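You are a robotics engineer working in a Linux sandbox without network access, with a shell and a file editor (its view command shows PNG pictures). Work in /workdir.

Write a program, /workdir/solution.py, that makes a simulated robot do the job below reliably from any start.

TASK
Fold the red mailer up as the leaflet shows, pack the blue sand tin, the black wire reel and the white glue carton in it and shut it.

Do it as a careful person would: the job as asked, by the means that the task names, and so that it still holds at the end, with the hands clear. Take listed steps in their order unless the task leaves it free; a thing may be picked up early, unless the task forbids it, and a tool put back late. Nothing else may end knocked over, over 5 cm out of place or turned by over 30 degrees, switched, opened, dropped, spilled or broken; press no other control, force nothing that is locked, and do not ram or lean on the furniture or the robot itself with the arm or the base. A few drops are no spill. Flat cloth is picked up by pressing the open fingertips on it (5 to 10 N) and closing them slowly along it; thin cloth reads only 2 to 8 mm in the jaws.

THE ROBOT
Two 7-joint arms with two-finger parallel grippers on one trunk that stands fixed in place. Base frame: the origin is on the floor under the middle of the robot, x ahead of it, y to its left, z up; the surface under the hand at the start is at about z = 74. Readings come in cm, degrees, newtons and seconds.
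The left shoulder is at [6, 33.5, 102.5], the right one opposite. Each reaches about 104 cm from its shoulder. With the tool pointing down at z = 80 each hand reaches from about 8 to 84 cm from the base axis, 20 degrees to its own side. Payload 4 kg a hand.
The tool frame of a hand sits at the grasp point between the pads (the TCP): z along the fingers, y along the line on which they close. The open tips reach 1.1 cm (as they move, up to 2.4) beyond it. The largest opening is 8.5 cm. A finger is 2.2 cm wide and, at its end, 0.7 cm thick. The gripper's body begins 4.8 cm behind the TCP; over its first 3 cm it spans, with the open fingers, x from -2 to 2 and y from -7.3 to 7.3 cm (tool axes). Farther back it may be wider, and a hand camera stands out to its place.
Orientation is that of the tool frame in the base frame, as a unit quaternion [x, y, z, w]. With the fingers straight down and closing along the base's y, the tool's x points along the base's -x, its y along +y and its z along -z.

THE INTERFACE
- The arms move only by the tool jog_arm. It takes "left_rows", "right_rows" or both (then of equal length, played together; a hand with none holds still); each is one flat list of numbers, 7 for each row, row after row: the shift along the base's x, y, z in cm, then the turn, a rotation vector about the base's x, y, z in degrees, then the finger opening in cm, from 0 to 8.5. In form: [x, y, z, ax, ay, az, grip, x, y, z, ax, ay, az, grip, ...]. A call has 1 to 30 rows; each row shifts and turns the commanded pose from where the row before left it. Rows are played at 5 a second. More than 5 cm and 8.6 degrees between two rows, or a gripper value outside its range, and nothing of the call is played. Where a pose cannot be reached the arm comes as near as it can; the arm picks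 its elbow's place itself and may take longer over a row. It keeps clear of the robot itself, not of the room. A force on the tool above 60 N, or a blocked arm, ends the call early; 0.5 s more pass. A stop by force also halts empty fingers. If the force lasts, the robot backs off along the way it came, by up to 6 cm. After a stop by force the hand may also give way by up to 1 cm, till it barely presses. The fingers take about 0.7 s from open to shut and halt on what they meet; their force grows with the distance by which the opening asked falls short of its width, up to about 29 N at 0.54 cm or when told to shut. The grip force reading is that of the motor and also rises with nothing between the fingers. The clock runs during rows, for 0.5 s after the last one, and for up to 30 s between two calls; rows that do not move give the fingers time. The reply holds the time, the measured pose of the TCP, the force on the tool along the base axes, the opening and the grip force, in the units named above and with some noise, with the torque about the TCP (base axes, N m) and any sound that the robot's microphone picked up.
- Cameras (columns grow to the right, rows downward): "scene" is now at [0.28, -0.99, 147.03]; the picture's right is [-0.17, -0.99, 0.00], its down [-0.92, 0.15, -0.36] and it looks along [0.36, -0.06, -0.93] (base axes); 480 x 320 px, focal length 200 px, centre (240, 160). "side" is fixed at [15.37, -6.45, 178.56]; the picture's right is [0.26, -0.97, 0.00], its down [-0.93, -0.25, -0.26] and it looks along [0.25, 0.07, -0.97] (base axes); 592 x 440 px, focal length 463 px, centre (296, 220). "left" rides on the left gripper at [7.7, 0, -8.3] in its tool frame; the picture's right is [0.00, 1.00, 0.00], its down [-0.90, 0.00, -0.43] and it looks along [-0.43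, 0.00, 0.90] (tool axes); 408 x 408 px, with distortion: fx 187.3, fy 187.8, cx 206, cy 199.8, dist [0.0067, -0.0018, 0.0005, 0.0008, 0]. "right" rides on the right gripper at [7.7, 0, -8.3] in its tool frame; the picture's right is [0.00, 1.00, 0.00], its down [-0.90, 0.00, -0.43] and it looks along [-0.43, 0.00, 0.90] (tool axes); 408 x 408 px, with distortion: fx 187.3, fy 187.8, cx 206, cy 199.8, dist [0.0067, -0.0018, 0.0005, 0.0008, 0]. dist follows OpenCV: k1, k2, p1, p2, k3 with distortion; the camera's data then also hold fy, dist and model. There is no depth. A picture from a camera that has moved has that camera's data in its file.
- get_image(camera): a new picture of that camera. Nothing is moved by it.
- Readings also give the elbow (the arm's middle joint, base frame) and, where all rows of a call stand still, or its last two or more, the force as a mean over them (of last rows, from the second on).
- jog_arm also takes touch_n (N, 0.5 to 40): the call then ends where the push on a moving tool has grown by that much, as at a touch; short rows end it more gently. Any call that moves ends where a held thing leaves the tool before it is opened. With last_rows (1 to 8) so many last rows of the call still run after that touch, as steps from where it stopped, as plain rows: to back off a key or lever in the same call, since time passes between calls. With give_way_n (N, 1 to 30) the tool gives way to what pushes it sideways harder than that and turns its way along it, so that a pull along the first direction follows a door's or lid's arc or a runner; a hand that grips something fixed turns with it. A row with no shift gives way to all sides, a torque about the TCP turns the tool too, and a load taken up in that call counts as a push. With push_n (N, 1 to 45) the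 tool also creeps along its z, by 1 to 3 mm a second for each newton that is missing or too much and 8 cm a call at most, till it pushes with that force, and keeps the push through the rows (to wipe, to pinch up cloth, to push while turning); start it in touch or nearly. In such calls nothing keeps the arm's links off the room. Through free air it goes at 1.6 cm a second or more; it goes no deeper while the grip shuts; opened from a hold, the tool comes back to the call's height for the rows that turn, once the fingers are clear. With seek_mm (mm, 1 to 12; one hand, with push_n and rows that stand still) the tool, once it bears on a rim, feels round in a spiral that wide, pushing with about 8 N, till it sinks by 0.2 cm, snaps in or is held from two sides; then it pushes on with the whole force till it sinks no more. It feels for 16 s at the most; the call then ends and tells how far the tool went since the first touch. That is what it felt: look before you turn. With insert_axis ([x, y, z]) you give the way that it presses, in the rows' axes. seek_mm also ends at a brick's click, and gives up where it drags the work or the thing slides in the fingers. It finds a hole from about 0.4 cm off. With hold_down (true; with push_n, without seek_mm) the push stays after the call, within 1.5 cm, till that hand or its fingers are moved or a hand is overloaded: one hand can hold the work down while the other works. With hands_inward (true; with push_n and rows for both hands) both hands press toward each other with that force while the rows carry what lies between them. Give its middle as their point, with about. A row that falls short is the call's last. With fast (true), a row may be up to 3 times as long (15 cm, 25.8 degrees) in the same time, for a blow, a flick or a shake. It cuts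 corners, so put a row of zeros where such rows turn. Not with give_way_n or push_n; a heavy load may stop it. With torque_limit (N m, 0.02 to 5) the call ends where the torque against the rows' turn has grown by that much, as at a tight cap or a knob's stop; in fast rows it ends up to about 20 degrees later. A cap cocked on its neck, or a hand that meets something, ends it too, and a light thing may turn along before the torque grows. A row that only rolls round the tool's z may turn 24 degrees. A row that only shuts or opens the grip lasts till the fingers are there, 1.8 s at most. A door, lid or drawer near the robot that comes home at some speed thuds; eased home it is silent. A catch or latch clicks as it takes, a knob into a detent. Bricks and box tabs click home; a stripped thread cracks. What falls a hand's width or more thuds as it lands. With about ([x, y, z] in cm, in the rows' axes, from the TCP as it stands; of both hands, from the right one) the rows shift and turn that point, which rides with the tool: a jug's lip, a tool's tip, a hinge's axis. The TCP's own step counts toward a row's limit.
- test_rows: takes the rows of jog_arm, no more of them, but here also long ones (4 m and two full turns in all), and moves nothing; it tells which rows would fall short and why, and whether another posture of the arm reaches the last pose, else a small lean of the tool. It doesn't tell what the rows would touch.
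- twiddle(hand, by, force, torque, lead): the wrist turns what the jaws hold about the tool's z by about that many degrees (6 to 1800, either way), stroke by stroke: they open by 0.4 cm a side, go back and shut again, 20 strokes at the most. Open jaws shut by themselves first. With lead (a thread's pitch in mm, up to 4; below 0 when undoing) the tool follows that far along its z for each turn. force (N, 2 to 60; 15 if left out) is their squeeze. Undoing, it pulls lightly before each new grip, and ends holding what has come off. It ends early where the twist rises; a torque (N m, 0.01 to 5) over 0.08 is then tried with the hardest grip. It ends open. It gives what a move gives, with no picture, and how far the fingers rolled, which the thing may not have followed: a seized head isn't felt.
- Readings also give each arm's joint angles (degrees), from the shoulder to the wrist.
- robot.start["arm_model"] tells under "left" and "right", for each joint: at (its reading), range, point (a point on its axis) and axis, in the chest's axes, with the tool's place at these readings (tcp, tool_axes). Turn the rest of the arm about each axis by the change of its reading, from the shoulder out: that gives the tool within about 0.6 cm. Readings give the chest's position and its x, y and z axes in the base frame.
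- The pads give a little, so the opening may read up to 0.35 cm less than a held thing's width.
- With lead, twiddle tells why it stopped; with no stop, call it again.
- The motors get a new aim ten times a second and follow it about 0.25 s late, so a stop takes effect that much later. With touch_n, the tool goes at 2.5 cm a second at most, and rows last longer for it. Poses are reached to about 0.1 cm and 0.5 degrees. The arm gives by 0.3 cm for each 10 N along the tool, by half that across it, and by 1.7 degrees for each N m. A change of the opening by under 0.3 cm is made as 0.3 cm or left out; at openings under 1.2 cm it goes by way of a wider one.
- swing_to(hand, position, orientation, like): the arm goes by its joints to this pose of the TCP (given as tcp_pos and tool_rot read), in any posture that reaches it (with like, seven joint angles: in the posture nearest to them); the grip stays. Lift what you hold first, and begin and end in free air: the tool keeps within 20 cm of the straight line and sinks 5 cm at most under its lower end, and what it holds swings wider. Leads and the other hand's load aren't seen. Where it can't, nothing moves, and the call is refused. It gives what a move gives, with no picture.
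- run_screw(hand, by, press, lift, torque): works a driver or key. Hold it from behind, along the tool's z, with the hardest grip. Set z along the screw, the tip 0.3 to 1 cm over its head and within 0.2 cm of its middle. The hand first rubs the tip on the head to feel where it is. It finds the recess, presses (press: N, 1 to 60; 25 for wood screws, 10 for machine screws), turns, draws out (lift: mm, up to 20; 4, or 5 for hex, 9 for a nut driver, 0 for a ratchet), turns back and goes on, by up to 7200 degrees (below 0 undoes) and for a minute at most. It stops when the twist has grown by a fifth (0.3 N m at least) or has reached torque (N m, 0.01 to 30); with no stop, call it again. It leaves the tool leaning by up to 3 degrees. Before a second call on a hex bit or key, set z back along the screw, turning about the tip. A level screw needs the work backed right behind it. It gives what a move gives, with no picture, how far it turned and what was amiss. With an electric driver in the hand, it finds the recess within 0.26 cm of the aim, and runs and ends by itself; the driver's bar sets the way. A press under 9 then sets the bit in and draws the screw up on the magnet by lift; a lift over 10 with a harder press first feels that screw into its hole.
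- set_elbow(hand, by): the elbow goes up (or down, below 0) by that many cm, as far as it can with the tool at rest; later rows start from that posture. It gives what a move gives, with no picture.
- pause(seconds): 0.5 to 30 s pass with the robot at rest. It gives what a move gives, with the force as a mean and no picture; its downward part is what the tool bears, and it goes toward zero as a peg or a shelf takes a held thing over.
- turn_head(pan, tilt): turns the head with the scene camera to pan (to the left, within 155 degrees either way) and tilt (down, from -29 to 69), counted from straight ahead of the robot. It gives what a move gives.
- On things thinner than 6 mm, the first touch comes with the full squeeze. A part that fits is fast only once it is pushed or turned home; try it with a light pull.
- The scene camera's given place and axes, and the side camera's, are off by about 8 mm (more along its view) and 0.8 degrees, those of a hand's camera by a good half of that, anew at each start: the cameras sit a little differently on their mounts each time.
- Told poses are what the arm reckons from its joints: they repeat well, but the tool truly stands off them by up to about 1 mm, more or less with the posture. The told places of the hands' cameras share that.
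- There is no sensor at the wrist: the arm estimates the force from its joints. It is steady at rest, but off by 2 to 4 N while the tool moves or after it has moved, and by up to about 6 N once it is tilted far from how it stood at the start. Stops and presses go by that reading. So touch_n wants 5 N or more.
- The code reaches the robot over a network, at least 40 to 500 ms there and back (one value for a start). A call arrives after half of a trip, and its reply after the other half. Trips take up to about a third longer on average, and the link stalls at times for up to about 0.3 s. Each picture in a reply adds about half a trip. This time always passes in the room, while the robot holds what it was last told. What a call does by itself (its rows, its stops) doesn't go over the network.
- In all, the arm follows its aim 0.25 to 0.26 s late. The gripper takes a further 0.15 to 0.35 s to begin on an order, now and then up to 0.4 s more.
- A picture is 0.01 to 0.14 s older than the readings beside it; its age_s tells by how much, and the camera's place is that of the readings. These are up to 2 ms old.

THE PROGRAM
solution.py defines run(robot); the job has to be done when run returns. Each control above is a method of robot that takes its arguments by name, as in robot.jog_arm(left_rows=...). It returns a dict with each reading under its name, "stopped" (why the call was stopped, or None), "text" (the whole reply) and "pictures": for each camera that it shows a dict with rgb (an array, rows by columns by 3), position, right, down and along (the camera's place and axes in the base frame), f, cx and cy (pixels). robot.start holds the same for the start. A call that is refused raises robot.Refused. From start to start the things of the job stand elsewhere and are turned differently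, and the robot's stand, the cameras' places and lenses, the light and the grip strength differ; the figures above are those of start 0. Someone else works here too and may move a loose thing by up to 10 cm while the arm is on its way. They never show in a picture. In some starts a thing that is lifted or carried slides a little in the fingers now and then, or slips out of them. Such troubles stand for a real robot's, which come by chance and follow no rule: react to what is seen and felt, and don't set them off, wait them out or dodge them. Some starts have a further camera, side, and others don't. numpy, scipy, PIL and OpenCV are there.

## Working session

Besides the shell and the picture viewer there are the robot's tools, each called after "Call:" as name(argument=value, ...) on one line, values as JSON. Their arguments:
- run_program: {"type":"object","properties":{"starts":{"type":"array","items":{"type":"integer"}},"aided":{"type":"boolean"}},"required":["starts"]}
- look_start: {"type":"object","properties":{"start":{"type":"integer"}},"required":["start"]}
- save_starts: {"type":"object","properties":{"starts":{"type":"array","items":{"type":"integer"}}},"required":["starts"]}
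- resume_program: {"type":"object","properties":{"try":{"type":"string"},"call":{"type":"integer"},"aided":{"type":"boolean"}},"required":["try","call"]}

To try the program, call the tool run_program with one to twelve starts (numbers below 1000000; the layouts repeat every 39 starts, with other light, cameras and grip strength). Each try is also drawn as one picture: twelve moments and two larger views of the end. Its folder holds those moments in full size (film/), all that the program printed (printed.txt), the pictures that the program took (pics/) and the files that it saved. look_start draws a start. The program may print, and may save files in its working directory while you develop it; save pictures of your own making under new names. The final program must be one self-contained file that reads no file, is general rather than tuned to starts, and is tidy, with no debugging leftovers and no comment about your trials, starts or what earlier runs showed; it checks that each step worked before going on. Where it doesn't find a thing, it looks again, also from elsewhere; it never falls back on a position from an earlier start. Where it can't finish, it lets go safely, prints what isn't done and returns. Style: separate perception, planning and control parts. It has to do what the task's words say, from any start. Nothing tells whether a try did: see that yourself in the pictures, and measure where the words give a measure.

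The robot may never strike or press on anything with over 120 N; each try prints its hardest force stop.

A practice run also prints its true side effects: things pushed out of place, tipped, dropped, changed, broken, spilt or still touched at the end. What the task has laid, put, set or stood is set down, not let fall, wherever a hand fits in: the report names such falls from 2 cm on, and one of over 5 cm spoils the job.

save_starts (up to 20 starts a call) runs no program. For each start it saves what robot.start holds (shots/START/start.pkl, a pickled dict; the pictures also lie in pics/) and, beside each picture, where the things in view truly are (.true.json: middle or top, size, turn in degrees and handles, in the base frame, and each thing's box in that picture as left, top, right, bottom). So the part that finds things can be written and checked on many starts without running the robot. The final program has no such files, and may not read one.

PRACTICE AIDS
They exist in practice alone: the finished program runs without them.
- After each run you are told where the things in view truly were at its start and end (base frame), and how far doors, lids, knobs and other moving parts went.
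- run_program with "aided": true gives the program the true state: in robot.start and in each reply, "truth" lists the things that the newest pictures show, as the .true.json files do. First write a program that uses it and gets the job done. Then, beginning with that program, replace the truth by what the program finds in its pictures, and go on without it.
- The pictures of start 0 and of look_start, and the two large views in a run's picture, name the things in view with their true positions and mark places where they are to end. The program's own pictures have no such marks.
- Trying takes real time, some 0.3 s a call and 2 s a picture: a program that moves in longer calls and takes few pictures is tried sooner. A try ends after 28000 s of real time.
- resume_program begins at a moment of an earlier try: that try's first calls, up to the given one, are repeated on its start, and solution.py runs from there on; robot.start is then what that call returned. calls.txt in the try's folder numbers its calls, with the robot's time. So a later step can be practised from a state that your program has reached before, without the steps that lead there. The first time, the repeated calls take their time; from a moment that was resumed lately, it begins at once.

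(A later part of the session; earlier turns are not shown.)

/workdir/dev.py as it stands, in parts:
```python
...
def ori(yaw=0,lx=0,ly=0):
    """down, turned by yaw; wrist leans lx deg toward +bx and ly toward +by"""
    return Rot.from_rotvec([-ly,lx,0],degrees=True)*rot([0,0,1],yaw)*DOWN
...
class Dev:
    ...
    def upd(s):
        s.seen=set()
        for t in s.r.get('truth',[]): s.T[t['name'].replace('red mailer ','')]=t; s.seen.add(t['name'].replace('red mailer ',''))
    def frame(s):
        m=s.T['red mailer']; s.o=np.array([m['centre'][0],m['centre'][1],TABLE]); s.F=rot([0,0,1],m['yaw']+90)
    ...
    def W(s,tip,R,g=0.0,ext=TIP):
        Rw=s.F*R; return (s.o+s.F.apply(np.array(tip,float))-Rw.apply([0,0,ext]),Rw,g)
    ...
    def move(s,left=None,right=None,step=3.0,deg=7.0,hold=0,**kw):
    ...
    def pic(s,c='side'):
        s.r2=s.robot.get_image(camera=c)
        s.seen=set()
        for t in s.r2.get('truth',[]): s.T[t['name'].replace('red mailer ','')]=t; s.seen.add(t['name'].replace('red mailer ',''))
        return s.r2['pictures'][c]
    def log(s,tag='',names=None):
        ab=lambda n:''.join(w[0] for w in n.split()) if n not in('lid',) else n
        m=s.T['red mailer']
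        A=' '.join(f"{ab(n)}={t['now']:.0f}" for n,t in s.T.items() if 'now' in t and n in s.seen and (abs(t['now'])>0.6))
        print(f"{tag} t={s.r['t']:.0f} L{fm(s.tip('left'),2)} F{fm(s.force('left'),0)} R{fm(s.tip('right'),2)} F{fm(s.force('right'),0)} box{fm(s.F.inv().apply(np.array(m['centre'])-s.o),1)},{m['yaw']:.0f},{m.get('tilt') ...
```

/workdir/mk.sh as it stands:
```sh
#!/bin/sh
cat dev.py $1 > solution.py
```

Call:
run_program(starts=[38,30,3], aided=true)

```text
start 38: the program ran to its end; ended at 57 s after 21 calls; force stops 0; side effects: kit box is still touched; kit box front is still touched; picture: runs/012_start38/film.png
truly, at the start (base frame, cm): red mailer middle [54.8, 10.7, 74.1], turned -84.0 degrees; blue sand tin middle [48.9, -29.7, 76.5], turned -40.0 degrees; red mailer inside top [55.2, 10.7, 74.3], turned -84.0 degrees; black wire reel middle [53.8, -23.9, 76.3], turned -40.0 degrees; white glue carton middle [58.4, -18.5, 76.3], turned -40.0 degrees; refill goods board middle [53.5, -24.2, 74.5], turned -40.0 degrees; red mailer left outer wall middle [53.5, 22.8, 74.1], turned to -0.0 degrees (shut 90.0, open 0.0); red mailer left front ear middle [45.3, 21.2, 74.1], turned to -0.0 degrees (shut 90.0, open 0.0); red mailer left wall top middle [53.2, 26.0, 74.1], turned to 0.0 degrees (shut 90.0, open 0.0); red mailer left inner wall middle [52.9, 29.2, 74.1], turned to 0.0 degrees (shut 90.0, open 0.0); red mailer front wall middle [46.4, 9.7, 74.1], turned to 0.0 degrees (shut 90.0, open 0.0); red mailer left back ear middle [62.0, 23.0, 74.1], turned to 0.0 degrees (shut 90.0, open 0.0); red mailer back wall middle [63.4, 11.6, 74.1], turned to -0.0 degrees (shut 90.0, open 0.0); red mailer left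 lid wing middle [70.7, 22.7, 74.1], turned to 0.0 degrees (shut 90.0, open 0.0); red mailer right front ear middle [47.7, -1.7, 74.1], turned to -0.0 degrees (shut 90.0, open 0.0); red mailer right outer wall middle [56.1, -1.5, 74.1], turned to -0.0 degrees (shut 90.0, open 0.0)
truly, at the end (base frame, cm): red mailer middle [57.4, 10.8, 74.1], turned -86.0 degrees; blue sand tin middle [48.9, -29.7, 76.5], turned -40.0 degrees; red mailer inside top [57.8, 10.8, 74.3], turned -86.0 degrees; black wire reel middle [53.8, -23.9, 76.3], turned -40.0 degrees; white glue carton middle [58.4, -18.5, 76.3], turned -40.0 degrees; red mailer front wall middle [51.3, 10.3, 77.0], turned to 82.1 degrees (shut 90.0, open 0.0); red mailer back wall middle [65.9, 11.4, 74.2], turned to 0.1 degrees (shut 90.0, open 0.0); red mailer right front ear middle [52.3, -1.2, 76.9], turned to 0.2 degrees (shut 90.0, open 0.0); red mailer right outer wall middle [58.3, -1.5, 74.2], turned to 0.9 degrees (shut 90.0, open 0.0); red mailer left front ear middle [50.5, 21.7, 76.9], turned to 0.0 degrees (shut 90.0, open 0.0); red mailer left outer wall middle [56.4, 23.0, 74.2], turned to 0.7 degrees (shut 90.0, open 0.0); red mailer right wall top middle [58.6, -4.7, 74.2], turned to -0.1 degrees (shut 90.0, open 0.0); red mailer right back ear middle [66.7, 0.0, 74.2], turned to 0.3 degrees (shut 90.0, open 0.0); red mailer left back ear middle [64.9, 22.9, 74.2], turned to 0.0 degrees (shut 90.0, open 0.0); red mailer left wall top middle [56.2, 26.2, 74.2], turned to -0.1 degrees (shut 90.0, open 0.0); red mailer right inner wall middle [58.8, -7.8, 74.3], turned to -0.0 degrees (shut 90.0, open 0.0)
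truly, parts that move: red mailer left outer wall turns from 90 (shut) to 0 (open) degrees: -0 at the start, -0 to 0.7 on the way, 0.7 at the end; red mailer left front ear turns from 90 (shut) to 0 (open) degrees: -0 at the start, -0 to 0.1 on the way, 0 at the end; red mailer left wall top turns from 90 (shut) to 0 (open) degrees: 0 at the start, -0.1 to 0 on the way, -0.1 at the end; red mailer left inner wall turns from 90 (shut) to 0 (open) degrees: 0 at the start, 0 to 0 on the way, 0 at the end; red mailer front wall turns from 90 (shut) to 0 (open) degrees: 0 at the start, 0 to 82.1 on the way, 82.1 at the end; red mailer left back ear turns from 90 (shut) to 0 (open) degrees: 0 at the start, 0 to 0 on the way, 0 at the end; red mailer back wall turns from 90 (shut) to 0 (open) degrees: -0 at the start, -0 to 0.1 on the way, 0.1 at the end; red mailer left lid wing turns from 90 (shut) to 0 (open) degrees: 0 at the start, 0 to 0 on the way, 0 at the end
OFF left 1.48 0.5
touchL t=8 L(-0.91,-2.60,0.58) F(-10,9,28) R(-13.48,-2.52,-0.04) F(0,1,1) box(0.0,-0.1,0.1),-84,0 
 lift 0 t=10 L(-0.36,-2.65,0.55) F(1,5,25) R(-11.83,-2.38,-0.03) F(-11,0,2) box(0.7,-0.1,0.1),-85,0 
OFF right 0.51 0.7
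 lift 5 t=12 L(-0.36,-2.65,0.55) F(1,5,25) R(-11.81,-2.37,0.36) F(-9,0,0) box(0.7,-0.1,0.1),-85,0 fw=4
OFF right 0.55 0.7
 lift 10 t=13 L(-0.35,-2.65,0.55) F(1,5,25) R(-11.77,-2.39,0.78) F(-9,1,-1) box(0.7,-0.1,0.1),-85,0 fw=8
OFF right 0.56 0.8
 lift 15 t=14 L(-0.35,-2.65,0.55) F(1,5,25) R(-11.67,-2.39,1.23) F(-12,0,-1) box(0.7,-0.1,0.1),-85,0 fw=12
OFF right 0.56 0.8
 lift 22 t=15 L(-0.31,-2.66,0.55) F(1,5,24) R(-11.46,-2.44,1.95) F(-12,-2,-2) box(0.8,-0.2,0.1),-85,0 fw=19
OFF right 0.54 0.9
 lift 30 t=17 L(-0.29,-2.69,0.55) F(1,5,24) R(-11.11,-2.42,2.74) F(-13,-2,-1) box(0.8,-0.2,0.1),-85,0 fw=28
OFF right 0.6 0.9
x t=18 L(-0.29,-2.69,0.55) F(2,5,24) R(-11.08,-2.43,2.78) F(-14,-2,0) box(0.8,-0.2,0.1),-85,0 fw=28
back t=19 L(-0.28,-2.69,0.55) F(1,5,25) R(-12.87,-2.52,2.81) F(-1,2,2) box(0.8,-0.2,0.1),-85,0 fw=9
up 60 t=23 L(0.13,-2.61,0.55) F(7,4,23) R(-8.55,-2.36,3.69) F(-6,4,-1) box(2.6,-0.2,0.1),-86,0 low=1 fw=44 row=1
  rel t=25 L(0.13,-2.62,0.55) F(7,4,24) R(-12.85,-2.47,1.12) F(1,0,0) box(2.6,-0.2,0.1),-86,0 low=1 fw=18 row=1
up 90 t=29 L(0.12,-2.62,0.57) F(8,4,23) R(-6.54,-2.41,4.56) F(-11,1,3) box(2.6,-0.2,0.1),-86,0 low=1 fw=68 row=1
  rel t=32 L(0.11,-2.62,0.55) F(5,4,25) R(-12.86,-2.55,1.09) F(1,0,0) box(2.6,-0.2,0.1),-86,0 low=1 fw=32 row=1
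OFF right 0.97 3.3
up 110 t=37 L(0.10,-2.60,0.61) F(15,4,22) R(-5.48,-2.04,4.62) F(-20,-2,8) box(2.5,-0.2,0.1),-86,0 low=1 fw=79 row=1
  rel t=40 L(0.11,-2.64,0.57) F(6,4,24) R(-12.82,-2.53,1.19) F(0,1,-1) box(2.5,-0.2,0.1),-86,0 low=1 fw=38 row=1
STOP ['right hand out of reach, approached as far as the arm can: row 24 (row 24: joint 7 at its end (1 is at the shoulder); short by 0.5 cm and 0.0 degrees)']
up 130 t=45 L(0.10,-2.61,0.62) F(16,3,21) R(-5.50,-2.05,4.64) F(-22,-3,7) box(2.5,-0.2,0.1),-86,0 low=1 fw=79 row=1
STOP ['right hand out of reach, approached as far as the arm can: row 2 (row 2: joint 7 at its end (1 is at the shoulder); short by 0.9 cm and 2.0 degrees)']
  rel t=46 L(0.10,-2.60,0.63) F(18,2,20) R(-5.18,-1.85,4.56) F(-27,2,11) box(2.5,-0.2,0.1),-86,0 low=1 fw=82 row=1
10s t=57 L(0.13,-2.58,0.60) F(19,2,20) R(-5.14,-1.87,4.54) F(-26,2,10) box(2.6,-0.2,0.1),-86,0 low=1 fw=82 row=1

start 30: the program ran to its end; ended at 20 s after 14 calls; force stops 0; side effects: kit box is still touched; picture: runs/012_start30/film.png
truly, at the start (base frame, cm): red mailer middle [40.4, 3.6, 74.1], turned -85.0 degrees; blue sand tin middle [41.1, -23.9, 76.5], turned -96.0 degrees; red mailer inside top [40.8, 3.6, 74.3], turned -85.0 degrees; black wire reel middle [48.6, -24.7, 76.3], turned -96.0 degrees; white glue carton middle [55.7, -25.4, 76.3], turned -96.0 degrees; red mailer left lid wing middle [56.5, 15.3, 74.1], turned to 0.0 degrees (shut 90.0, open 0.0); red mailer left back ear middle [47.8, 15.7, 74.1], turned to 0.0 degrees (shut 90.0, open 0.0); refill goods board middle [48.2, -24.7, 74.5], turned -96.0 degrees; red mailer lid middle [57.3, 5.0, 74.1], turned to -0.0 degrees (shut 90.0, open 0.0); red mailer back wall middle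 [48.9, 4.3, 74.1], turned to -0.0 degrees (shut 90.0, open 0.0); red mailer left outer wall middle [39.3, 15.8, 74.1], turned to -0.0 degrees (shut 90.0, open 0.0); red mailer tuck flap middle [65.3, 5.7, 74.1], turned to -0.0 degrees (shut 90.0, open 0.0); red mailer left wall top middle [39.1, 19.0, 74.1], turned to 0.0 degrees (shut 90.0, open 0.0); red mailer left inner wall middle [38.8, 22.2, 74.1], turned to 0.0 degrees (shut 90.0, open 0.0); red mailer right lid wing middle [58.3, -5.3, 74.1], turned to 0.0 degrees (shut 90.0, open 0.0); red mailer right back ear middle [49.8, -7.2, 74.1], turned to 0.0 degrees (shut 90.0, open 0.0)
truly, at the end (base frame, cm): red mailer middle [40.4, 3.6, 74.1], turned -85.0 degrees; blue sand tin middle [41.4, -23.3, 76.5], turned -93.0 degrees; red mailer inside top [40.8, 3.6, 74.3], turned -85.0 degrees; black wire reel middle [49.0, -23.8, 76.3], turned -93.0 degrees; white glue carton middle [56.0, -24.4, 76.3], turned -93.0 degrees; red mailer back wall middle [48.9, 4.3, 74.1], turned to 0.0 degrees (shut 90.0, open 0.0); red mailer right inner wall middle [42.0, -15.0, 74.2], turned to -0.0 degrees (shut 90.0, open 0.0); red mailer front wall middle [31.9, 2.8, 74.2], turned to 0.1 degrees (shut 90.0, open 0.0); red mailer right outer wall middle [41.5, -8.6, 74.2], turned to 0.1 degrees (shut 90.0, open 0.0); refill goods board middle [48.8, -23.5, 74.5], turned -91.0 degrees; red mailer right wall top middle [41.8, -11.9, 74.2], turned to -0.0 degrees (shut 90.0, open 0.0); red mailer right back ear middle [49.8, -7.1, 74.1], turned to 0.0 degrees (shut 90.0, open 0.0); red mailer right front ear middle [33.0, -8.6, 74.2], turned to 0.0 degrees (shut 90.0, open 0.0); red mailer left outer wall middle [39.4, 15.8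, 74.1], turned to 0.0 degrees (shut 90.0, open 0.0); red mailer left back ear middle [47.8, 15.7, 74.2], turned to 0.0 degrees (shut 90.0, open 0.0); red mailer left front ear middle [31.0, 14.3, 74.2], turned to 0.0 degrees (shut 90.0, open 0.0)
truly, parts that move: red mailer left lid wing turns from 90 (shut) to 0 (open) degrees: 0 at the start, 0 to 0 on the way, 0 at the end; red mailer left back ear turns from 90 (shut) to 0 (open) degrees: 0 at the start, 0 to 0 on the way, 0 at the end; red mailer lid turns from 90 (shut) to 0 (open) degrees: -0 at the start, -0 to -0 on the way, -0 at the end; red mailer back wall turns from 90 (shut) to 0 (open) degrees: -0 at the start, -0 to -0 on the way, 0 at the end; red mailer left outer wall turns from 90 (shut) to 0 (open) degrees: -0 at the start, -0 to -0 on the way, 0 at the end; red mailer tuck flap turns from 90 (shut) to 0 (open) degrees: -0 at the start, -0 to -0 on the way, -0 at the end; red mailer left wall top turns from 90 (shut) to 0 (open) degrees: 0 at the start, 0 to 0 on the way, 0 at the end; red mailer left inner wall turns from 90 (shut) to 0 (open) degrees: 0 at the start, 0 to 0 on the way, 0 at the end
OFF left 0.84 0.3
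OFF right 1.07 0.1
touchL t=7 L(0.05,-4.01,0.34) F(-2,3,19) R(0.04,-23.01,0.97) F(-8,-2,26) box(0.0,0.0,0.1),-85,0 
OFF right 1.22 0.5
 lift 0 t=9 L(0.06,-4.01,0.34) F(-1,3,20) R(0.23,-22.37,0.99) F(-3,-12,24) box(0.0,0.0,0.1),-85,0 
OFF right 0.57 0.3
 lift 3 t=10 L(0.07,-4.01,0.33) F(-2,3,20) R(0.15,-22.11,0.99) F(-1,-6,10) box(0.0,0.0,0.1),-85,0 
 lift 6 t=12 L(0.06,-4.01,0.33) F(-2,3,20) R(-0.03,-21.72,1.31) F(-2,1,-3) box(0.0,0.0,0.1),-85,0 
 lift 10 t=13 L(0.06,-4.01,0.33) F(-2,3,20) R(-0.06,-21.64,2.12) F(-2,0,-4) box(0.0,0.0,0.1),-85,0 
 lift 15 t=15 L(0.08,-4.02,0.33) F(-2,3,20) R(-0.04,-21.38,3.19) F(-2,1,-3) box(0.0,0.0,0.1),-85,0 
 lift 22 t=17 L(0.08,-4.03,0.33) F(-2,3,20) R(-0.04,-20.88,4.49) F(-2,1,-2) box(0.0,0.0,0.1),-85,0 
 lift 30 t=19 L(0.08,-4.03,0.33) F(-1,3,20) R(-0.04,-20.18,6.04) F(-3,2,-2) box(0.0,0.0,0.1),-85,0 
rel t=20 L(0.08,-4.03,0.33) F(-2,3,20) R(-0.03,-23.07,6.05) F(-2,4,-1) box(0.0,0.0,0.1),-85,0

start 3: the program ran to its end; ended at 38 s after 15 calls; force stops 0; side effects: kit box is still touched; picture: runs/012_start3/film.png
truly, at the start (base frame, cm): red mailer middle [43.4, 2.7, 74.1], turned -98.0 degrees; blue sand tin middle [37.9, -31.5, 76.5], turned -63.0 degrees; red mailer inside top [43.8, 2.7, 74.3], turned -98.0 degrees; black wire reel middle [44.6, -28.1, 76.3], turned -63.0 degrees; white glue carton middle [51.0, -24.9, 76.3], turned -63.0 degrees; red mailer left outer wall middle [45.2, 14.9, 74.1], turned to -0.0 degrees (shut 90.0, open 0.0); red mailer left back ear middle [53.4, 12.9, 74.1], turned to 0.0 degrees (shut 90.0, open 0.0); red mailer left wall top middle [45.7, 18.1, 74.1], turned to 0.0 degrees (shut 90.0, open 0.0); red mailer back wall middle [51.9, 1.5, 74.1],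 turned to -0.0 degrees (shut 90.0, open 0.0); red mailer left front ear middle [36.7, 15.3, 74.1], turned to -0.0 degrees (shut 90.0, open 0.0); red mailer front wall middle [35.0, 3.9, 74.1], turned to 0.0 degrees (shut 90.0, open 0.0); red mailer left inner wall middle [46.1, 21.2, 74.1], turned to 0.0 degrees (shut 90.0, open 0.0); refill goods board middle [44.3, -28.3, 74.5], turned -63.0 degrees; red mailer left lid wing middle [61.8, 10.5, 74.1], turned to 0.0 degrees (shut 90.0, open 0.0); red mailer lid middle [60.2, 0.3, 74.1], turned to -0.0 degrees (shut 90.0, open 0.0); red mailer right outer wall middle [41.7, -9.4, 74.1], turned to -0.0 degrees (shut 90.0, open 0.0)
truly, at the end (base frame, cm): red mailer middle [43.3, 2.7, 74.1], turned -99.0 degrees; blue sand tin middle [37.9, -31.5, 76.5], turned -63.0 degrees; red mailer inside top [43.7, 2.6, 74.3], turned -99.0 degrees; black wire reel middle [44.6, -28.1, 76.3], turned -63.0 degrees; white glue carton middle [51.0, -24.9, 76.3], turned -63.0 degrees; red mailer back wall middle [51.8, 1.4, 74.1], turned to 0.0 degrees (shut 90.0, open 0.0); red mailer front wall middle [34.9, 4.0, 74.2], turned to 0.1 degrees (shut 90.0, open 0.0); red mailer left outer wall middle [45.2, 14.8, 74.2], turned to 0.4 degrees (shut 90.0, open 0.0); red mailer left back ear middle [53.4, 12.8, 74.1], turned to 0.0 degrees (shut 90.0, open 0.0); red mailer tuck flap middle [67.9, -1.1, 75.3], turned to 0.4 degrees (shut 90.0, open 0.0); red mailer right outer wall middle [41.4, -9.4, 74.1], turned to 0.0 degrees (shut 90.0, open 0.0); red mailer right back ear middle [49.9, -9.9, 74.2], turned to 0.0 degrees (shut 90.0, open 0.0); red mailer lid middle [60.0, 0.1, 74.6], turned to 5.0 degrees (shut 90.0, open 0.0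); red mailer left wall top middle [45.7, 18.0, 74.2], turned to -0.0 degrees (shut 90.0, open 0.0); red mailer left front ear middle [36.7, 15.3, 74.2], turned to 0.0 degrees (shut 90.0, open 0.0); mailer leaflet middle [85.0, 4.5, 87.3], turned -90.0 degrees
truly, parts that move: red mailer left outer wall turns from 90 (shut) to 0 (open) degrees: -0 at the start, -0 to 0.4 on the way, 0.4 at the end; red mailer left back ear turns from 90 (shut) to 0 (open) degrees: 0 at the start, 0 to 0 on the way, 0 at the end; red mailer left wall top turns from 90 (shut) to 0 (open) degrees: 0 at the start, 0 to 0 on the way, -0 at the end; red mailer back wall turns from 90 (shut) to 0 (open) degrees: -0 at the start, -0 to 12 on the way, 0 at the end; red mailer left front ear turns from 90 (shut) to 0 (open) degrees: -0 at the start, -0 to -0 on the way, 0 at the end; red mailer front wall turns from 90 (shut) to 0 (open) degrees: 0 at the start, 0 to 0.1 on the way, 0.1 at the end; red mailer left inner wall turns from 90 (shut) to 0 (open) degrees: 0 at the start, 0 to 0 on the way, 0 at the end; red mailer left lid wing turns from 90 (shut) to 0 (open) degrees: 0 at the start, 0 to 0 on the way, -0 at the end
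STOP ['right hand out of reach, approached as far as the arm can: row 12 (row 12: joint 4 at its end (1 is at the shoulder); short by 1.1 cm and 0.0 degrees)']
STOP ['right hand out of reach, approached as far as the arm can: row 4 (row 4: joint 4 at its end (1 is at the shoulder); short by 1.0 cm and 0.0 degrees)']
OFF left 1.0 0.6
touchL t=19 L(2.89,0.15,0.49) F(-6,3,23) R(28.80,-0.07,0.02) F(1,0,1) box(0.0,0.0,0.1),-98,0 
OFF right 0.87 1.2
 lift 0 t=20 L(2.87,0.11,0.49) F(-6,3,22) R(28.61,-0.30,0.41) F(14,1,0) box(-0.1,0.0,0.1),-99,0 lid=1
OFF right 0.87 1.1
 lift 2 t=22 L(2.86,0.11,0.49) F(-6,3,22) R(28.57,-0.35,1.17) F(13,1,1) box(-0.1,0.0,0.1),-99,0 bw=1 lid=2
OFF right 0.85 1.0
 lift 4 t=24 L(2.86,0.10,0.49) F(-6,3,22) R(28.51,-0.35,1.91) F(12,0,1) box(-0.1,0.0,0.1),-99,0 bw=2 lid=4 tf=1
OFF right 0.83 1.0
 lift 6 t=25 L(2.85,0.10,0.49) F(-6,3,23) R(28.41,-0.34,2.67) F(12,-2,1) box(-0.1,0.0,0.1),-99,0 bw=3 lid=5 tf=1
OFF right 0.79 1.0
 lift 10 t=27 L(2.85,0.10,0.49) F(-6,3,22) R(28.13,-0.36,4.19) F(13,2,1) box(-0.1,0.0,0.1),-99,0 bw=4 lid=8 tf=3
OFF right 0.73 0.9
 lift 15 t=30 L(2.90,0.09,0.49) F(-6,3,22) R(27.64,-0.35,6.05) F(10,-1,2) box(-0.1,0.0,0.1),-99,0 bw=6 lid=11 tf=5
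OFF right 0.62 0.7
 lift 22 t=32 L(2.89,0.09,0.49) F(-6,3,22) R(26.67,-0.32,8.53) F(8,-1,2) box(-0.1,0.0,0.1),-99,0 bw=10 lid=15 tf=6
 lift 30 t=36 L(2.89,0.09,0.49) F(-5,2,22) R(25.11,-0.26,11.17) F(5,-2,1) box(-0.1,0.0,0.1),-99,0 bw=12 lid=23 tf=6
STOP ['right hand out of reach, approached as far as the arm can: row 2 (row 2: joint 4 at its end (1 is at the shoulder); short by 1.8 cm and 0.0 degrees)']
rel t=38 L(2.90,0.09,0.49) F(-5,3,21) R(27.09,-0.19,11.58) F(2,0,0) box(-0.1,0.0,0.1),-99,0 lid=5
```

```bash
cd /workdir
cat > e1.py <<'E'
def run(robot):
    d=Dev(robot); d.frame(); W=d.W
    x=d.o[0]
    if x>54:
        RL=ori(-90,0,28); RR=ori(90,0,-28); Y=-2.5
        d.move(left=W([1.5,Y,15],RL),right=W([-13.5,Y,15],RR))
        d.move(left=W([1.5,Y,1.0],RL),right=W([-13.5,Y,1],RR))
        d.move(left=W([1.5,Y,-0.9],RL),right=W([-13.5,Y,0.42],RR),step=0.3); d.log('touchL')
        for a in (0,10,20,30,40,50):
            d.move(right=W([-5.65-5.77*np.cos(np.radians(a))-0.65+1.2,Y,0.42+5.8*np.sin(np.radians(a))*(1-a/300)],RR),step=0.25); d.log(f' lift {a}')
        if d.T['front wall']['now']<6: return
        def ex(): return d.F.inv().apply(np.array(d.T['red mailer']['centre'])-d.o)[0]
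        d.move(right=[W([-13,Y,4],RR),W([-13,Y,0.7],RR)]); d.log('rel')
        def P(a,r=4.5):
            a=np.radians(a); return np.array([-5.65+ex()+0.2,Y,0.15+0.5])+r*np.array([-np.cos(a),0,np.sin(a)])+np.array([-0.8,0,0.1])
        d.move(right=[W([-11,Y,0.9],RR),W([-9.5,Y,2],RR)]+[W(P(a),RR) for a in range(50,91,10)],step=0.7); d.log('up 90')
        for A in (110,130,150,165,180):
            d.move(right=[W(P(a),RR) for a in range(90,A+1,5)],step=0.7); d.log(f'up {A}')
            d.move(right=[W(P(a),RR) for a in range(A,59,-10)],step=1); d.log(f'  rel')
        d.r=robot.pause(seconds=15); d.upd(); d.log('15s')
        d.pic('right')
    else:
        RL=ori(0,0,0)
        d.move(left=W([0,0,15],RL,8.5,1.1))
        d.move(left=W([0,0,1],RL,8.5,1.1))
        d.move(left=W([0,0,-0.1],RL,8.5,1.1),step=0.3); d.log('press')
        d.move(left=W([0,5,-0.1],RL,8.5,1.1),step=0.5); d.log('drag +5y')
        d.move(left=W([0,5,-0.1],ori(20),8.5,1.1),deg=2); d.log('rot20')
        d.move(left=W([3,10,-0.1],ori(20),8.5,1.1),step=1.5); d.log('drag fast')
        d.move(left=W([3,10,2],ori(20),8.5,1.1)); d.move(left=W([3,10,2],ori(20),0),hold=4)
        d.move(left=W([3,10,-0.1],ori(20),0),step=0.3); d.log('press closed')
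        d.move(left=W([3,15,-0.1],ori(20),0),step=0.5); d.log('drag +5y')
        d.move(left=W([3,15,15],ori(20),0))
        # photos of the right hand
        for k,(yaw,g) in enumerate(((0,0),(90,0),(90,8.5))):
            d.move(right=W([6,-4,12],ori(yaw),g,0),left=W([6,12,14],ori(-90,0,65),8.5,0),hold=3); d.pic('left'); print(d.r['right_tcp_pos'],d.r['right_tool_rot'])
        d.move(left=W([6,22,25],ori(-90,0,20),8.5,0))
E
./mk.sh e1.py
```

```text
(no output)
```

Call:
run_program(starts=[38,30], aided=true)

```text
start 38: the program ran to its end; ended at 27 s after 10 calls; force stops 0; side effects: none; picture: runs/013_start38/film.png
truly, at the start (base frame, cm): red mailer middle [54.8, 10.7, 74.1], turned -84.0 degrees; blue sand tin middle [48.9, -29.7, 76.5], turned -40.0 degrees; red mailer inside top [55.2, 10.7, 74.3], turned -84.0 degrees; black wire reel middle [53.8, -23.9, 76.3], turned -40.0 degrees; white glue carton middle [58.4, -18.5, 76.3], turned -40.0 degrees; refill goods board middle [53.5, -24.2, 74.5], turned -40.0 degrees; red mailer left outer wall middle [53.5, 22.8, 74.1], turned to -0.0 degrees (shut 90.0, open 0.0); red mailer left front ear middle [45.3, 21.2, 74.1], turned to -0.0 degrees (shut 90.0, open 0.0); red mailer left wall top middle [53.2, 26.0, 74.1], turned to 0.0 degrees (shut 90.0, open 0.0); red mailer left inner wall middle [52.9, 29.2, 74.1], turned to 0.0 degrees (shut 90.0, open 0.0); red mailer front wall middle [46.4, 9.7, 74.1], turned to 0.0 degrees (shut 90.0, open 0.0); red mailer left back ear middle [62.0, 23.0, 74.1], turned to 0.0 degrees (shut 90.0, open 0.0); red mailer back wall middle [63.4, 11.6, 74.1], turned to -0.0 degrees (shut 90.0, open 0.0); red mailer left lid wing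 middle [70.7, 22.7, 74.1], turned to 0.0 degrees (shut 90.0, open 0.0); red mailer right front ear middle [47.7, -1.7, 74.1], turned to -0.0 degrees (shut 90.0, open 0.0); red mailer right outer wall middle [56.1, -1.5, 74.1], turned to -0.0 degrees (shut 90.0, open 0.0)
truly, at the end (base frame, cm): red mailer middle [56.3, 10.8, 74.2], turned -83.0 degrees; blue sand tin middle [48.9, -29.7, 76.5], turned -40.0 degrees; red mailer inside top [56.7, 10.8, 74.3], turned -83.0 degrees; black wire reel middle [53.8, -23.9, 76.3], turned -40.0 degrees; white glue carton middle [58.4, -18.5, 76.3], turned -40.0 degrees; red mailer front wall middle [47.8, 9.7, 74.2], turned to -0.0 degrees (shut 90.0, open 0.0); red mailer left outer wall middle [54.7, 22.9, 74.2], turned to 0.0 degrees (shut 90.0, open 0.0); red mailer right front ear middle [49.4, -1.7, 74.2], turned to 0.0 degrees (shut 90.0, open 0.0); red mailer back wall middle [64.8, 11.9, 74.1], turned to 0.0 degrees (shut 90.0, open 0.0); red mailer left front ear middle [46.5, 21.1, 74.2], turned to 0.0 degrees (shut 90.0, open 0.0); red mailer left back ear middle [63.2, 23.3, 74.2], turned to 0.0 degrees (shut 90.0, open 0.0); red mailer left wall top middle [54.3, 26.2, 74.2], turned to -0.0 degrees (shut 90.0, open 0.0); red mailer left inner wall middle [53.9, 29.3, 74.2], turned to -0.0 degrees (shut 90.0, open 0.0); red mailer right outer wall middle [57.9, -1.4, 74.2], turned to -0.0 degrees (shut 90.0, open 0.0); red mailer right wall top middle [58.3, -4.6, 74.2], turned to -0.0 degrees (shut 90.0, open 0.0); red mailer lid middle [73.1, 13.0, 74.2], turned to 0.0 degrees (shut 90.0, open 0.0)
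truly, parts that move: red mailer left outer wall turns from 90 (shut) to 0 (open) degrees: -0 at the start, -0 to -0 on the way, 0 at the end; red mailer left front ear turns from 90 (shut) to 0 (open) degrees: -0 at the start, -0 to -0 on the way, 0 at the end; red mailer left wall top turns from 90 (shut) to 0 (open) degrees: 0 at the start, 0 to 0 on the way, -0 at the end; red mailer left inner wall turns from 90 (shut) to 0 (open) degrees: 0 at the start, 0 to 0 on the way, -0 at the end; red mailer front wall turns from 90 (shut) to 0 (open) degrees: 0 at the start, 0 to 0 on the way, -0 at the end; red mailer left back ear turns from 90 (shut) to 0 (open) degrees: 0 at the start, 0 to 0 on the way, 0 at the end; red mailer back wall turns from 90 (shut) to 0 (open) degrees: -0 at the start, -0 to -0 on the way, 0 at the end; red mailer left lid wing turns from 90 (shut) to 0 (open) degrees: 0 at the start, 0 to 0 on the way, 0 at the end
STOP ['left hand out of reach, approached as far as the arm can: row 15 (row 15: joint 7 at its end (1 is at the shoulder); short by 0.8 cm and 4.0 degrees)']
STOP ['left hand out of reach, approached as far as the arm can: row 1 (row 1: joint 7 at its end (1 is at the shoulder); short by 2.3 cm and 3.0 degrees)']
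OFF left 6.51 22.5
touchL t=18 L(1.23,3.63,1.61) F(-2,-1,1) R(-13.20,-2.32,0.46) F(0,-1,3) box(0.0,0.0,0.1),-84,0 
 lift 0 t=20 L(1.32,3.61,1.63) F(-3,-1,2) R(-10.61,-2.39,0.47) F(-4,2,4) box(1.4,0.0,0.2),-83,0 
 lift 10 t=22 L(1.33,3.61,1.62) F(-3,-1,2) R(-10.50,-2.38,1.33) F(1,2,0) box(1.5,-0.1,0.2),-83,0 
 lift 20 t=23 L(1.33,3.61,1.63) F(-3,-1,2) R(-10.26,-2.35,2.22) F(0,2,1) box(1.5,-0.1,0.2),-83,0 
 lift 30 t=24 L(1.33,3.61,1.63) F(-3,-1,2) R(-9.79,-2.43,2.95) F(1,1,0) box(1.5,-0.1,0.2),-83,0 
 lift 40 t=26 L(1.33,3.61,1.63) F(-3,-1,2) R(-9.22,-2.32,3.61) F(1,1,1) box(1.5,-0.1,0.2),-83,0 
 lift 50 t=27 L(1.33,3.61,1.63) F(-3,-1,2) R(-8.55,-2.38,4.06) F(-1,0,-1) box(1.5,-0.1,0.2),-83,0

start 30: the program ran to its end; ended at 29 s after 18 calls; force stops 0; side effects: none; picture: runs/013_start30/film.png
truly, at the start (base frame, cm): red mailer middle [40.4, 3.6, 74.1], turned -85.0 degrees; blue sand tin middle [41.1, -23.9, 76.5], turned -96.0 degrees; red mailer inside top [40.8, 3.6, 74.3], turned -85.0 degrees; black wire reel middle [48.6, -24.7, 76.3], turned -96.0 degrees; white glue carton middle [55.7, -25.4, 76.3], turned -96.0 degrees; red mailer left lid wing middle [56.5, 15.3, 74.1], turned to 0.0 degrees (shut 90.0, open 0.0); red mailer left back ear middle [47.8, 15.7, 74.1], turned to 0.0 degrees (shut 90.0, open 0.0); refill goods board middle [48.2, -24.7, 74.5], turned -96.0 degrees; red mailer lid middle [57.3, 5.0, 74.1], turned to -0.0 degrees (shut 90.0, open 0.0); red mailer back wall middle [48.9, 4.3, 74.1], turned to -0.0 degrees (shut 90.0, open 0.0); red mailer left outer wall middle [39.3, 15.8, 74.1], turned to -0.0 degrees (shut 90.0, open 0.0); red mailer tuck flap middle [65.3, 5.7, 74.1], turned to -0.0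 degrees (shut 90.0, open 0.0); red mailer left wall top middle [39.1, 19.0, 74.1], turned to 0.0 degrees (shut 90.0, open 0.0); red mailer left inner wall middle [38.8, 22.2, 74.1], turned to 0.0 degrees (shut 90.0, open 0.0); red mailer right lid wing middle [58.3, -5.3, 74.1], turned to 0.0 degrees (shut 90.0, open 0.0); red mailer right back ear middle [49.8, -7.2, 74.1], turned to 0.0 degrees (shut 90.0, open 0.0)
truly, at the end (base frame, cm): red mailer middle [42.0, 11.2, 74.2], turned -87.0 degrees; blue sand tin middle [41.1, -23.9, 76.5], turned -96.0 degrees; red mailer inside top [42.4, 11.2, 74.3], turned -87.0 degrees; black wire reel middle [48.6, -24.7, 76.3], turned -96.0 degrees; white glue carton middle [55.7, -25.4, 76.3], turned -96.0 degrees; red mailer right back ear middle [50.9, 0.1, 74.2], turned to 0.0 degrees (shut 90.0, open 0.0); red mailer right wall top middle [42.7, -4.3, 74.1], turned to 0.0 degrees (shut 90.0, open 0.0); red mailer right outer wall middle [42.6, -1.0, 74.2], turned to -0.0 degrees (shut 90.0, open 0.0); red mailer right inner wall middle [42.9, -7.5, 74.2], turned to 0.0 degrees (shut 90.0, open 0.0); red mailer right lid wing middle [59.5, 1.7, 74.2], turned to 0.2 degrees (shut 90.0, open 0.0); red mailer right front ear middle [34.1, -0.7, 74.2], turned to 0.0 degrees (shut 90.0, open 0.0); red mailer back wall middle [50.5, 11.6, 74.2], turned to -0.0 degrees (shut 90.0, open 0.0); red mailer left outer wall middle [41.4, 23.4, 74.2], turned to 0.0 degrees (shut 90.0, open 0.0); red mailer left wall top middle [41.3, 26.7, 74.2], turned to 0.0 degrees (shut 90.0, open 0.0); red mailer left back ear middle [49.9, 23.1, 74.2], turned to 0.2 degrees (shut 90.0, open 0.0); red mailer left inner wall middle [41.1,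 29.8, 74.2], turned to 0.0 degrees (shut 90.0, open 0.0)
truly, parts that move: red mailer left lid wing turns from 90 (shut) to 0 (open) degrees: 0 at the start, 0 to 0 on the way, 0 at the end; red mailer left back ear turns from 90 (shut) to 0 (open) degrees: 0 at the start, 0 to 0.2 on the way, 0.2 at the end; red mailer lid turns from 90 (shut) to 0 (open) degrees: -0 at the start, -0 to -0 on the way, 0 at the end; red mailer back wall turns from 90 (shut) to 0 (open) degrees: -0 at the start, -0 to -0 on the way, -0 at the end; red mailer left outer wall turns from 90 (shut) to 0 (open) degrees: -0 at the start, -0 to 0.1 on the way, 0 at the end; red mailer tuck flap turns from 90 (shut) to 0 (open) degrees: -0 at the start, -0 to -0 on the way, -0 at the end; red mailer left wall top turns from 90 (shut) to 0 (open) degrees: 0 at the start, 0 to 0 on the way, 0 at the end; red mailer left inner wall turns from 90 (shut) to 0 (open) degrees: 0 at the start, 0 to 0 on the way, 0 at the end
press t=5 L(0.03,-0.08,-1.01) F(-2,1,8) R(13.50,-42.33,22.86) F(0,1,0) box(0.0,0.0,0.1),-85,0 
drag +5y t=8 L(0.06,4.65,-1.07) F(1,-4,7) R(13.50,-42.34,22.85) F(0,1,0) box(0.1,2.4,0.1),-86,0 
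rot20 t=10 L(0.10,4.92,-1.07) F(2,-1,9) R(13.48,-42.34,22.87) F(0,0,-1) box(0.1,2.4,0.1),-86,0 
drag fast t=12 L(2.94,9.69,-1.04) F(-2,-5,4) R(13.48,-42.35,22.86) F(0,0,-1) box(2.1,4.6,0.1),-87,0 
press closed t=16 L(3.04,9.96,0.28) F(-1,0,11) R(13.48,-42.34,22.86) F(-1,1,-1) box(2.1,4.7,0.1),-87,0 
OFF left 0.56 0.2
drag +5y t=19 L(3.13,14.62,0.30) F(0,-6,7) R(13.49,-42.35,22.86) F(-2,2,-1) box(2.3,7.4,0.2),-87,0 
STOP ['left hand out of reach, approached as far as the arm can: row 16 (row 16: joint 7 at its end (1 is at the shoulder); short by 0.3 cm and 6.0 degrees)']
[47.93, -4.16, 87.42] [-0.039, 0.999, 0.002, 0.0]
STOP stopped in row 2 (left hand): the arm was blocked; the commanded pose is now the measured one
[47.77, -3.9, 87.25] [-0.085, 0.996, 0.003, -0.001]
STOP stopped in row 2 (left hand): the arm was blocked (upper arm on something outside); the commanded pose is now the measured one
[47.77, -3.81, 87.15] [-0.102, 0.995, 0.003, 0.0]
STOP ['left hand out of reach, approached as far as the arm can: row 5 (row 5: joint 6, 7 at its end (1 is at the shoulder); short by 1.8 cm and 6.0 degrees)', 'the left upper arm leant on something, up to 15 N', 'hardest press of base, trunk or arm so far: 44 N', 'stops so far: 2']
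```

```bash
cd /workdir
python3 - <<'E'
s=open('/workdir/e1.py').read()
s=s.replace("RL=ori(-90,0,28); RR=ori(90,0,-28)","RL=ori(0,0,28); RR=ori(0,0,-22)").replace("Y,0.42","Y,0.2").replace("-0.65+1.2","-1.1+1.2").replace("[-0.8,0,0.1]","[-1.1,0,-0.2]").replace("[-13,Y,0.7]","[-13,Y,0.4]").replace("[-11,Y,0.9]","[-11.5,Y,0.5]").replace("[-9.5,Y,2]","[-10,Y,1.5]")
i=s.index("    else:")
s=s[:i]+"""    else:
        d.move(left=W([0,20,25],ori(0),8.5,0),right=W([0,-20,25],ori(0),0,0))
        for k,(yaw,g) in enumerate(((0,0),(-90,0),(-90,8.5))):
            d.move(right=W([8,-12,14],ori(yaw),g,0),left=W([8,8,14],ori(90,0,60),8.5,0),hold=3); d.pic('left'); print(d.r['right_tcp_pos'],d.r['right_tool_rot'],d.r['left_joint angles'],d.r['right_joint angles'])
"""
open('/workdir/e1.py','w').write(s)
E
./mk.sh e1.py
```

```text
(no output)
```

Call:
run_program(starts=[38,30], aided=true)

```text
start 38: the program ran to its end; ended at 17 s after 9 calls; force stops 0; side effects: kit box is still touched; picture: runs/014_start38/film.png
truly, at the start (base frame, cm): red mailer middle [54.8, 10.7, 74.1], turned -84.0 degrees; blue sand tin middle [48.9, -29.7, 76.5], turned -40.0 degrees; red mailer inside top [55.2, 10.7, 74.3], turned -84.0 degrees; black wire reel middle [53.8, -23.9, 76.3], turned -40.0 degrees; white glue carton middle [58.4, -18.5, 76.3], turned -40.0 degrees; refill goods board middle [53.5, -24.2, 74.5], turned -40.0 degrees; red mailer left outer wall middle [53.5, 22.8, 74.1], turned to -0.0 degrees (shut 90.0, open 0.0); red mailer left front ear middle [45.3, 21.2, 74.1], turned to -0.0 degrees (shut 90.0, open 0.0); red mailer left wall top middle [53.2, 26.0, 74.1], turned to 0.0 degrees (shut 90.0, open 0.0); red mailer left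 inner wall middle [52.9, 29.2, 74.1], turned to 0.0 degrees (shut 90.0, open 0.0); red mailer front wall middle [46.4, 9.7, 74.1], turned to 0.0 degrees (shut 90.0, open 0.0); red mailer left back ear middle [62.0, 23.0, 74.1], turned to 0.0 degrees (shut 90.0, open 0.0); red mailer back wall middle [63.4, 11.6, 74.1], turned to -0.0 degrees (shut 90.0, open 0.0); red mailer left lid wing middle [70.7, 22.7, 74.1], turned to 0.0 degrees (shut 90.0, open 0.0); red mailer right front ear middle [47.7, -1.7, 74.1], turned to -0.0 degrees (shut 90.0, open 0.0); red mailer right outer wall middle [56.1, -1.5, 74.1], turned to -0.0 degrees (shut 90.0, open 0.0)
truly, at the end (base frame, cm): red mailer middle [55.5, 10.7, 74.1], turned -84.0 degrees; blue sand tin middle [48.9, -29.7, 76.5], turned -40.0 degrees; red mailer inside top [55.8, 10.7, 74.3], turned -84.0 degrees; black wire reel middle [53.8, -23.9, 76.3], turned -40.0 degrees; white glue carton middle [58.4, -18.5, 76.3], turned -40.0 degrees; red mailer front wall middle [47.0, 9.8, 74.1], turned to 0.0 degrees (shut 90.0, open 0.0); red mailer back wall middle [64.0, 11.5, 74.2], turned to 0.0 degrees (shut 90.0, open 0.0); red mailer right front ear middle [48.2, -1.6, 74.2], turned to 0.0 degrees (shut 90.0, open 0.0); red mailer right outer wall middle [56.7, -1.5, 74.2], turned to 0.4 degrees (shut 90.0, open 0.0); red mailer right back ear middle [65.0, 0.1, 74.2], turned to 0.2 degrees (shut 90.0, open 0.0); red mailer left outer wall middle [54.2, 22.8, 74.2], turned to 0.2 degrees (shut 90.0, open 0.0); red mailer right wall top middle [57.0, -4.8, 74.2], turned to -0.0 degrees (shut 90.0, open 0.0); red mailer left back ear middle [62.7, 22.9, 74.2], turned to 0.0 degrees (shut 90.0, open 0.0); red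 mailer lid middle [72.3, 12.3, 74.2], turned to -0.0 degrees (shut 90.0, open 0.0); red mailer left front ear middle [45.9, 21.2, 74.2], turned to 0.0 degrees (shut 90.0, open 0.0); red mailer left wall top middle [53.9, 26.1, 74.2], turned to -0.0 degrees (shut 90.0, open 0.0)
truly, parts that move: red mailer left outer wall turns from 90 (shut) to 0 (open) degrees: -0 at the start, -0 to 0.2 on the way, 0.2 at the end; red mailer left front ear turns from 90 (shut) to 0 (open) degrees: -0 at the start, -0 to -0 on the way, 0 at the end; red mailer left wall top turns from 90 (shut) to 0 (open) degrees: 0 at the start, 0 to 0 on the way, -0 at the end; red mailer left inner wall turns from 90 (shut) to 0 (open) degrees: 0 at the start, 0 to 0 on the way, 0 at the end; red mailer front wall turns from 90 (shut) to 0 (open) degrees: 0 at the start, 0 to 7.4 on the way, 0 at the end; red mailer left back ear turns from 90 (shut) to 0 (open) degrees: 0 at the start, 0 to 0 on the way, 0 at the end; red mailer back wall turns from 90 (shut) to 0 (open) degrees: -0 at the start, -0 to -0 on the way, 0 at the end; red mailer left lid wing turns from 90 (shut) to 0 (open) degrees: 0 at the start, 0 to 0 on the way, 0 at the end
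OFF left 1.17 0.4
touchL t=8 L(1.55,-2.44,0.28) F(-10,5,25) R(-13.60,-2.50,0.36) F(0,1,1) box(0.0,0.0,0.1),-84,0 
OFF right 0.58 0.9
 lift 0 t=10 L(1.93,-2.47,0.27) F(-5,3,23) R(-11.91,-2.34,0.28) F(-8,0,3) box(0.6,-0.1,0.1),-84,0 
OFF right 0.59 0.9
 lift 10 t=11 L(1.94,-2.47,0.26) F(-5,3,23) R(-11.82,-2.33,1.04) F(-7,0,-1) box(0.6,-0.1,0.1),-84,0 fw=7
 lift 20 t=13 L(1.95,-2.47,0.26) F(-5,3,23) R(-11.09,-2.39,2.21) F(0,0,1) box(0.6,-0.1,0.1),-84,0 
 lift 30 t=14 L(1.95,-2.47,0.26) F(-5,3,23) R(-10.59,-2.35,2.95) F(-1,0,1) box(0.6,-0.1,0.1),-84,0 
 lift 40 t=15 L(1.95,-2.47,0.26) F(-5,3,23) R(-10.10,-2.41,3.62) F(0,0,-1) box(0.6,-0.1,0.1),-84,0 
 lift 50 t=17 L(1.95,-2.47,0.26) F(-5,3,23) R(-9.35,-2.37,4.09) F(0,0,-2) box(0.7,-0.1,0.1),-84,0

start 30: the program ran to its end; ended at 10 s after 7 calls; force stops 0; side effects: none; picture: runs/014_start30/film.png
truly, at the start (base frame, cm): red mailer middle [40.4, 3.6, 74.1], turned -85.0 degrees; blue sand tin middle [41.1, -23.9, 76.5], turned -96.0 degrees; red mailer inside top [40.8, 3.6, 74.3], turned -85.0 degrees; black wire reel middle [48.6, -24.7, 76.3], turned -96.0 degrees; white glue carton middle [55.7, -25.4, 76.3], turned -96.0 degrees; red mailer left lid wing middle [56.5, 15.3, 74.1], turned to 0.0 degrees (shut 90.0, open 0.0); red mailer left back ear middle [47.8, 15.7, 74.1], turned to 0.0 degrees (shut 90.0, open 0.0); refill goods board middle [48.2, -24.7, 74.5], turned -96.0 degrees; red mailer lid middle [57.3, 5.0, 74.1], turned to -0.0 degrees (shut 90.0, open 0.0); red mailer back wall middle [48.9, 4.3, 74.1], turned to -0.0 degrees (shut 90.0, open 0.0); red mailer left outer wall middle [39.3, 15.8, 74.1], turned to -0.0 degrees (shut 90.0, open 0.0); red mailer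 tuck flap middle [65.3, 5.7, 74.1], turned to -0.0 degrees (shut 90.0, open 0.0); red mailer left wall top middle [39.1, 19.0, 74.1], turned to 0.0 degrees (shut 90.0, open 0.0); red mailer left inner wall middle [38.8, 22.2, 74.1], turned to 0.0 degrees (shut 90.0, open 0.0); red mailer right lid wing middle [58.3, -5.3, 74.1], turned to 0.0 degrees (shut 90.0, open 0.0); red mailer right back ear middle [49.8, -7.2, 74.1], turned to 0.0 degrees (shut 90.0, open 0.0)
truly, at the end (base frame, cm): red mailer middle [40.4, 3.6, 74.1], turned -85.0 degrees; blue sand tin middle [41.1, -23.9, 76.5], turned -96.0 degrees; red mailer inside top [40.8, 3.6, 74.3], turned -85.0 degrees; black wire reel middle [48.6, -24.7, 76.3], turned -96.0 degrees; white glue carton middle [55.7, -25.4, 76.3], turned -96.0 degrees; red mailer right back ear middle [49.8, -7.2, 74.1], turned to 0.0 degrees (shut 90.0, open 0.0); red mailer left back ear middle [47.8, 15.7, 74.1], turned to 0.0 degrees (shut 90.0, open 0.0); red mailer right outer wall middle [41.4, -8.6, 74.1], turned to -0.0 degrees (shut 90.0, open 0.0); red mailer back wall middle [48.9, 4.3, 74.1], turned to -0.0 degrees (shut 90.0, open 0.0); red mailer right wall top middle [41.7, -11.9, 74.1], turned to 0.0 degrees (shut 90.0, open 0.0); red mailer left outer wall middle [39.3, 15.8, 74.1], turned to -0.0 degrees (shut 90.0, open 0.0); red mailer right lid wing middle [58.3, -5.3, 74.1], turned to 0.0 degrees (shut 90.0, open 0.0); red mailer left lid wing middle [56.5, 15.3, 74.1], turned to 0.0 degrees (shut 90.0, open 0.0); red mailer right inner wall middle [42.0, -15.0, 74.1], turned to 0.0 degrees (shut 90.0, open 0.0); red mailer left wall top middle [39.1, 19.0, 74.1], turned to 0.0 degrees (shut 90.0, open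 0.0); red mailer lid middle [57.3, 5.0, 74.1], turned to -0.0 degrees (shut 90.0, open 0.0)
truly, parts that move: red mailer left lid wing turns from 90 (shut) to 0 (open) degrees: 0 at the start, 0 to 0 on the way, 0 at the end; red mailer left back ear turns from 90 (shut) to 0 (open) degrees: 0 at the start, 0 to 0 on the way, 0 at the end; red mailer lid turns from 90 (shut) to 0 (open) degrees: -0 at the start, -0 to -0 on the way, -0 at the end; red mailer back wall turns from 90 (shut) to 0 (open) degrees: -0 at the start, -0 to -0 on the way, -0 at the end; red mailer left outer wall turns from 90 (shut) to 0 (open) degrees: -0 at the start, -0 to -0 on the way, -0 at the end; red mailer tuck flap turns from 90 (shut) to 0 (open) degrees: -0 at the start, -0 to -0 on the way, -0 at the end; red mailer left wall top turns from 90 (shut) to 0 (open) degrees: 0 at the start, 0 to 0 on the way, 0 at the end; red mailer left inner wall turns from 90 (shut) to 0 (open) degrees: 0 at the start, 0 to 0 on the way, 0 at the end
[49.3, -7.7, 88.03] [-0.045, 0.999, 0.0, 0.0] [-31.2, 49.1, -32.7, 115.6, -60.6, 42.0, 146.5] [64.6, 47.3, 61.8, 90.9, -43.9, 69.1, -168.8]
STOP ['right hand out of reach, approached as far as the arm can: row 5 (row 5: joint 6, 7 at its end (1 is at the shoulder); short by 0.1 cm and 7.0 degrees)']
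[49.26, -7.73, 88.0] [0.195, 0.981, 0.0, 0.001] [-31.2, 49.1, -32.7, 115.6, -60.6, 42.0, 146.5] [66.6, 85.8, 117.6, 91.1, -84.6, 117.3, -175.6]
STOP ['right hand out of reach, approached as far as the arm can: row 1 (row 1: joint 6, 7 at its end (1 is at the shoulder); short by 0.1 cm and 7.0 degrees)']
[49.26, -7.87, 88.0] [0.195, 0.981, 0.0, 0.0] [-31.2, 49.1, -32.7, 115.6, -60.6, 42.0, 146.5] [66.5, 85.6, 117.5, 91.3, -84.5, 117.2, -175.3]
```

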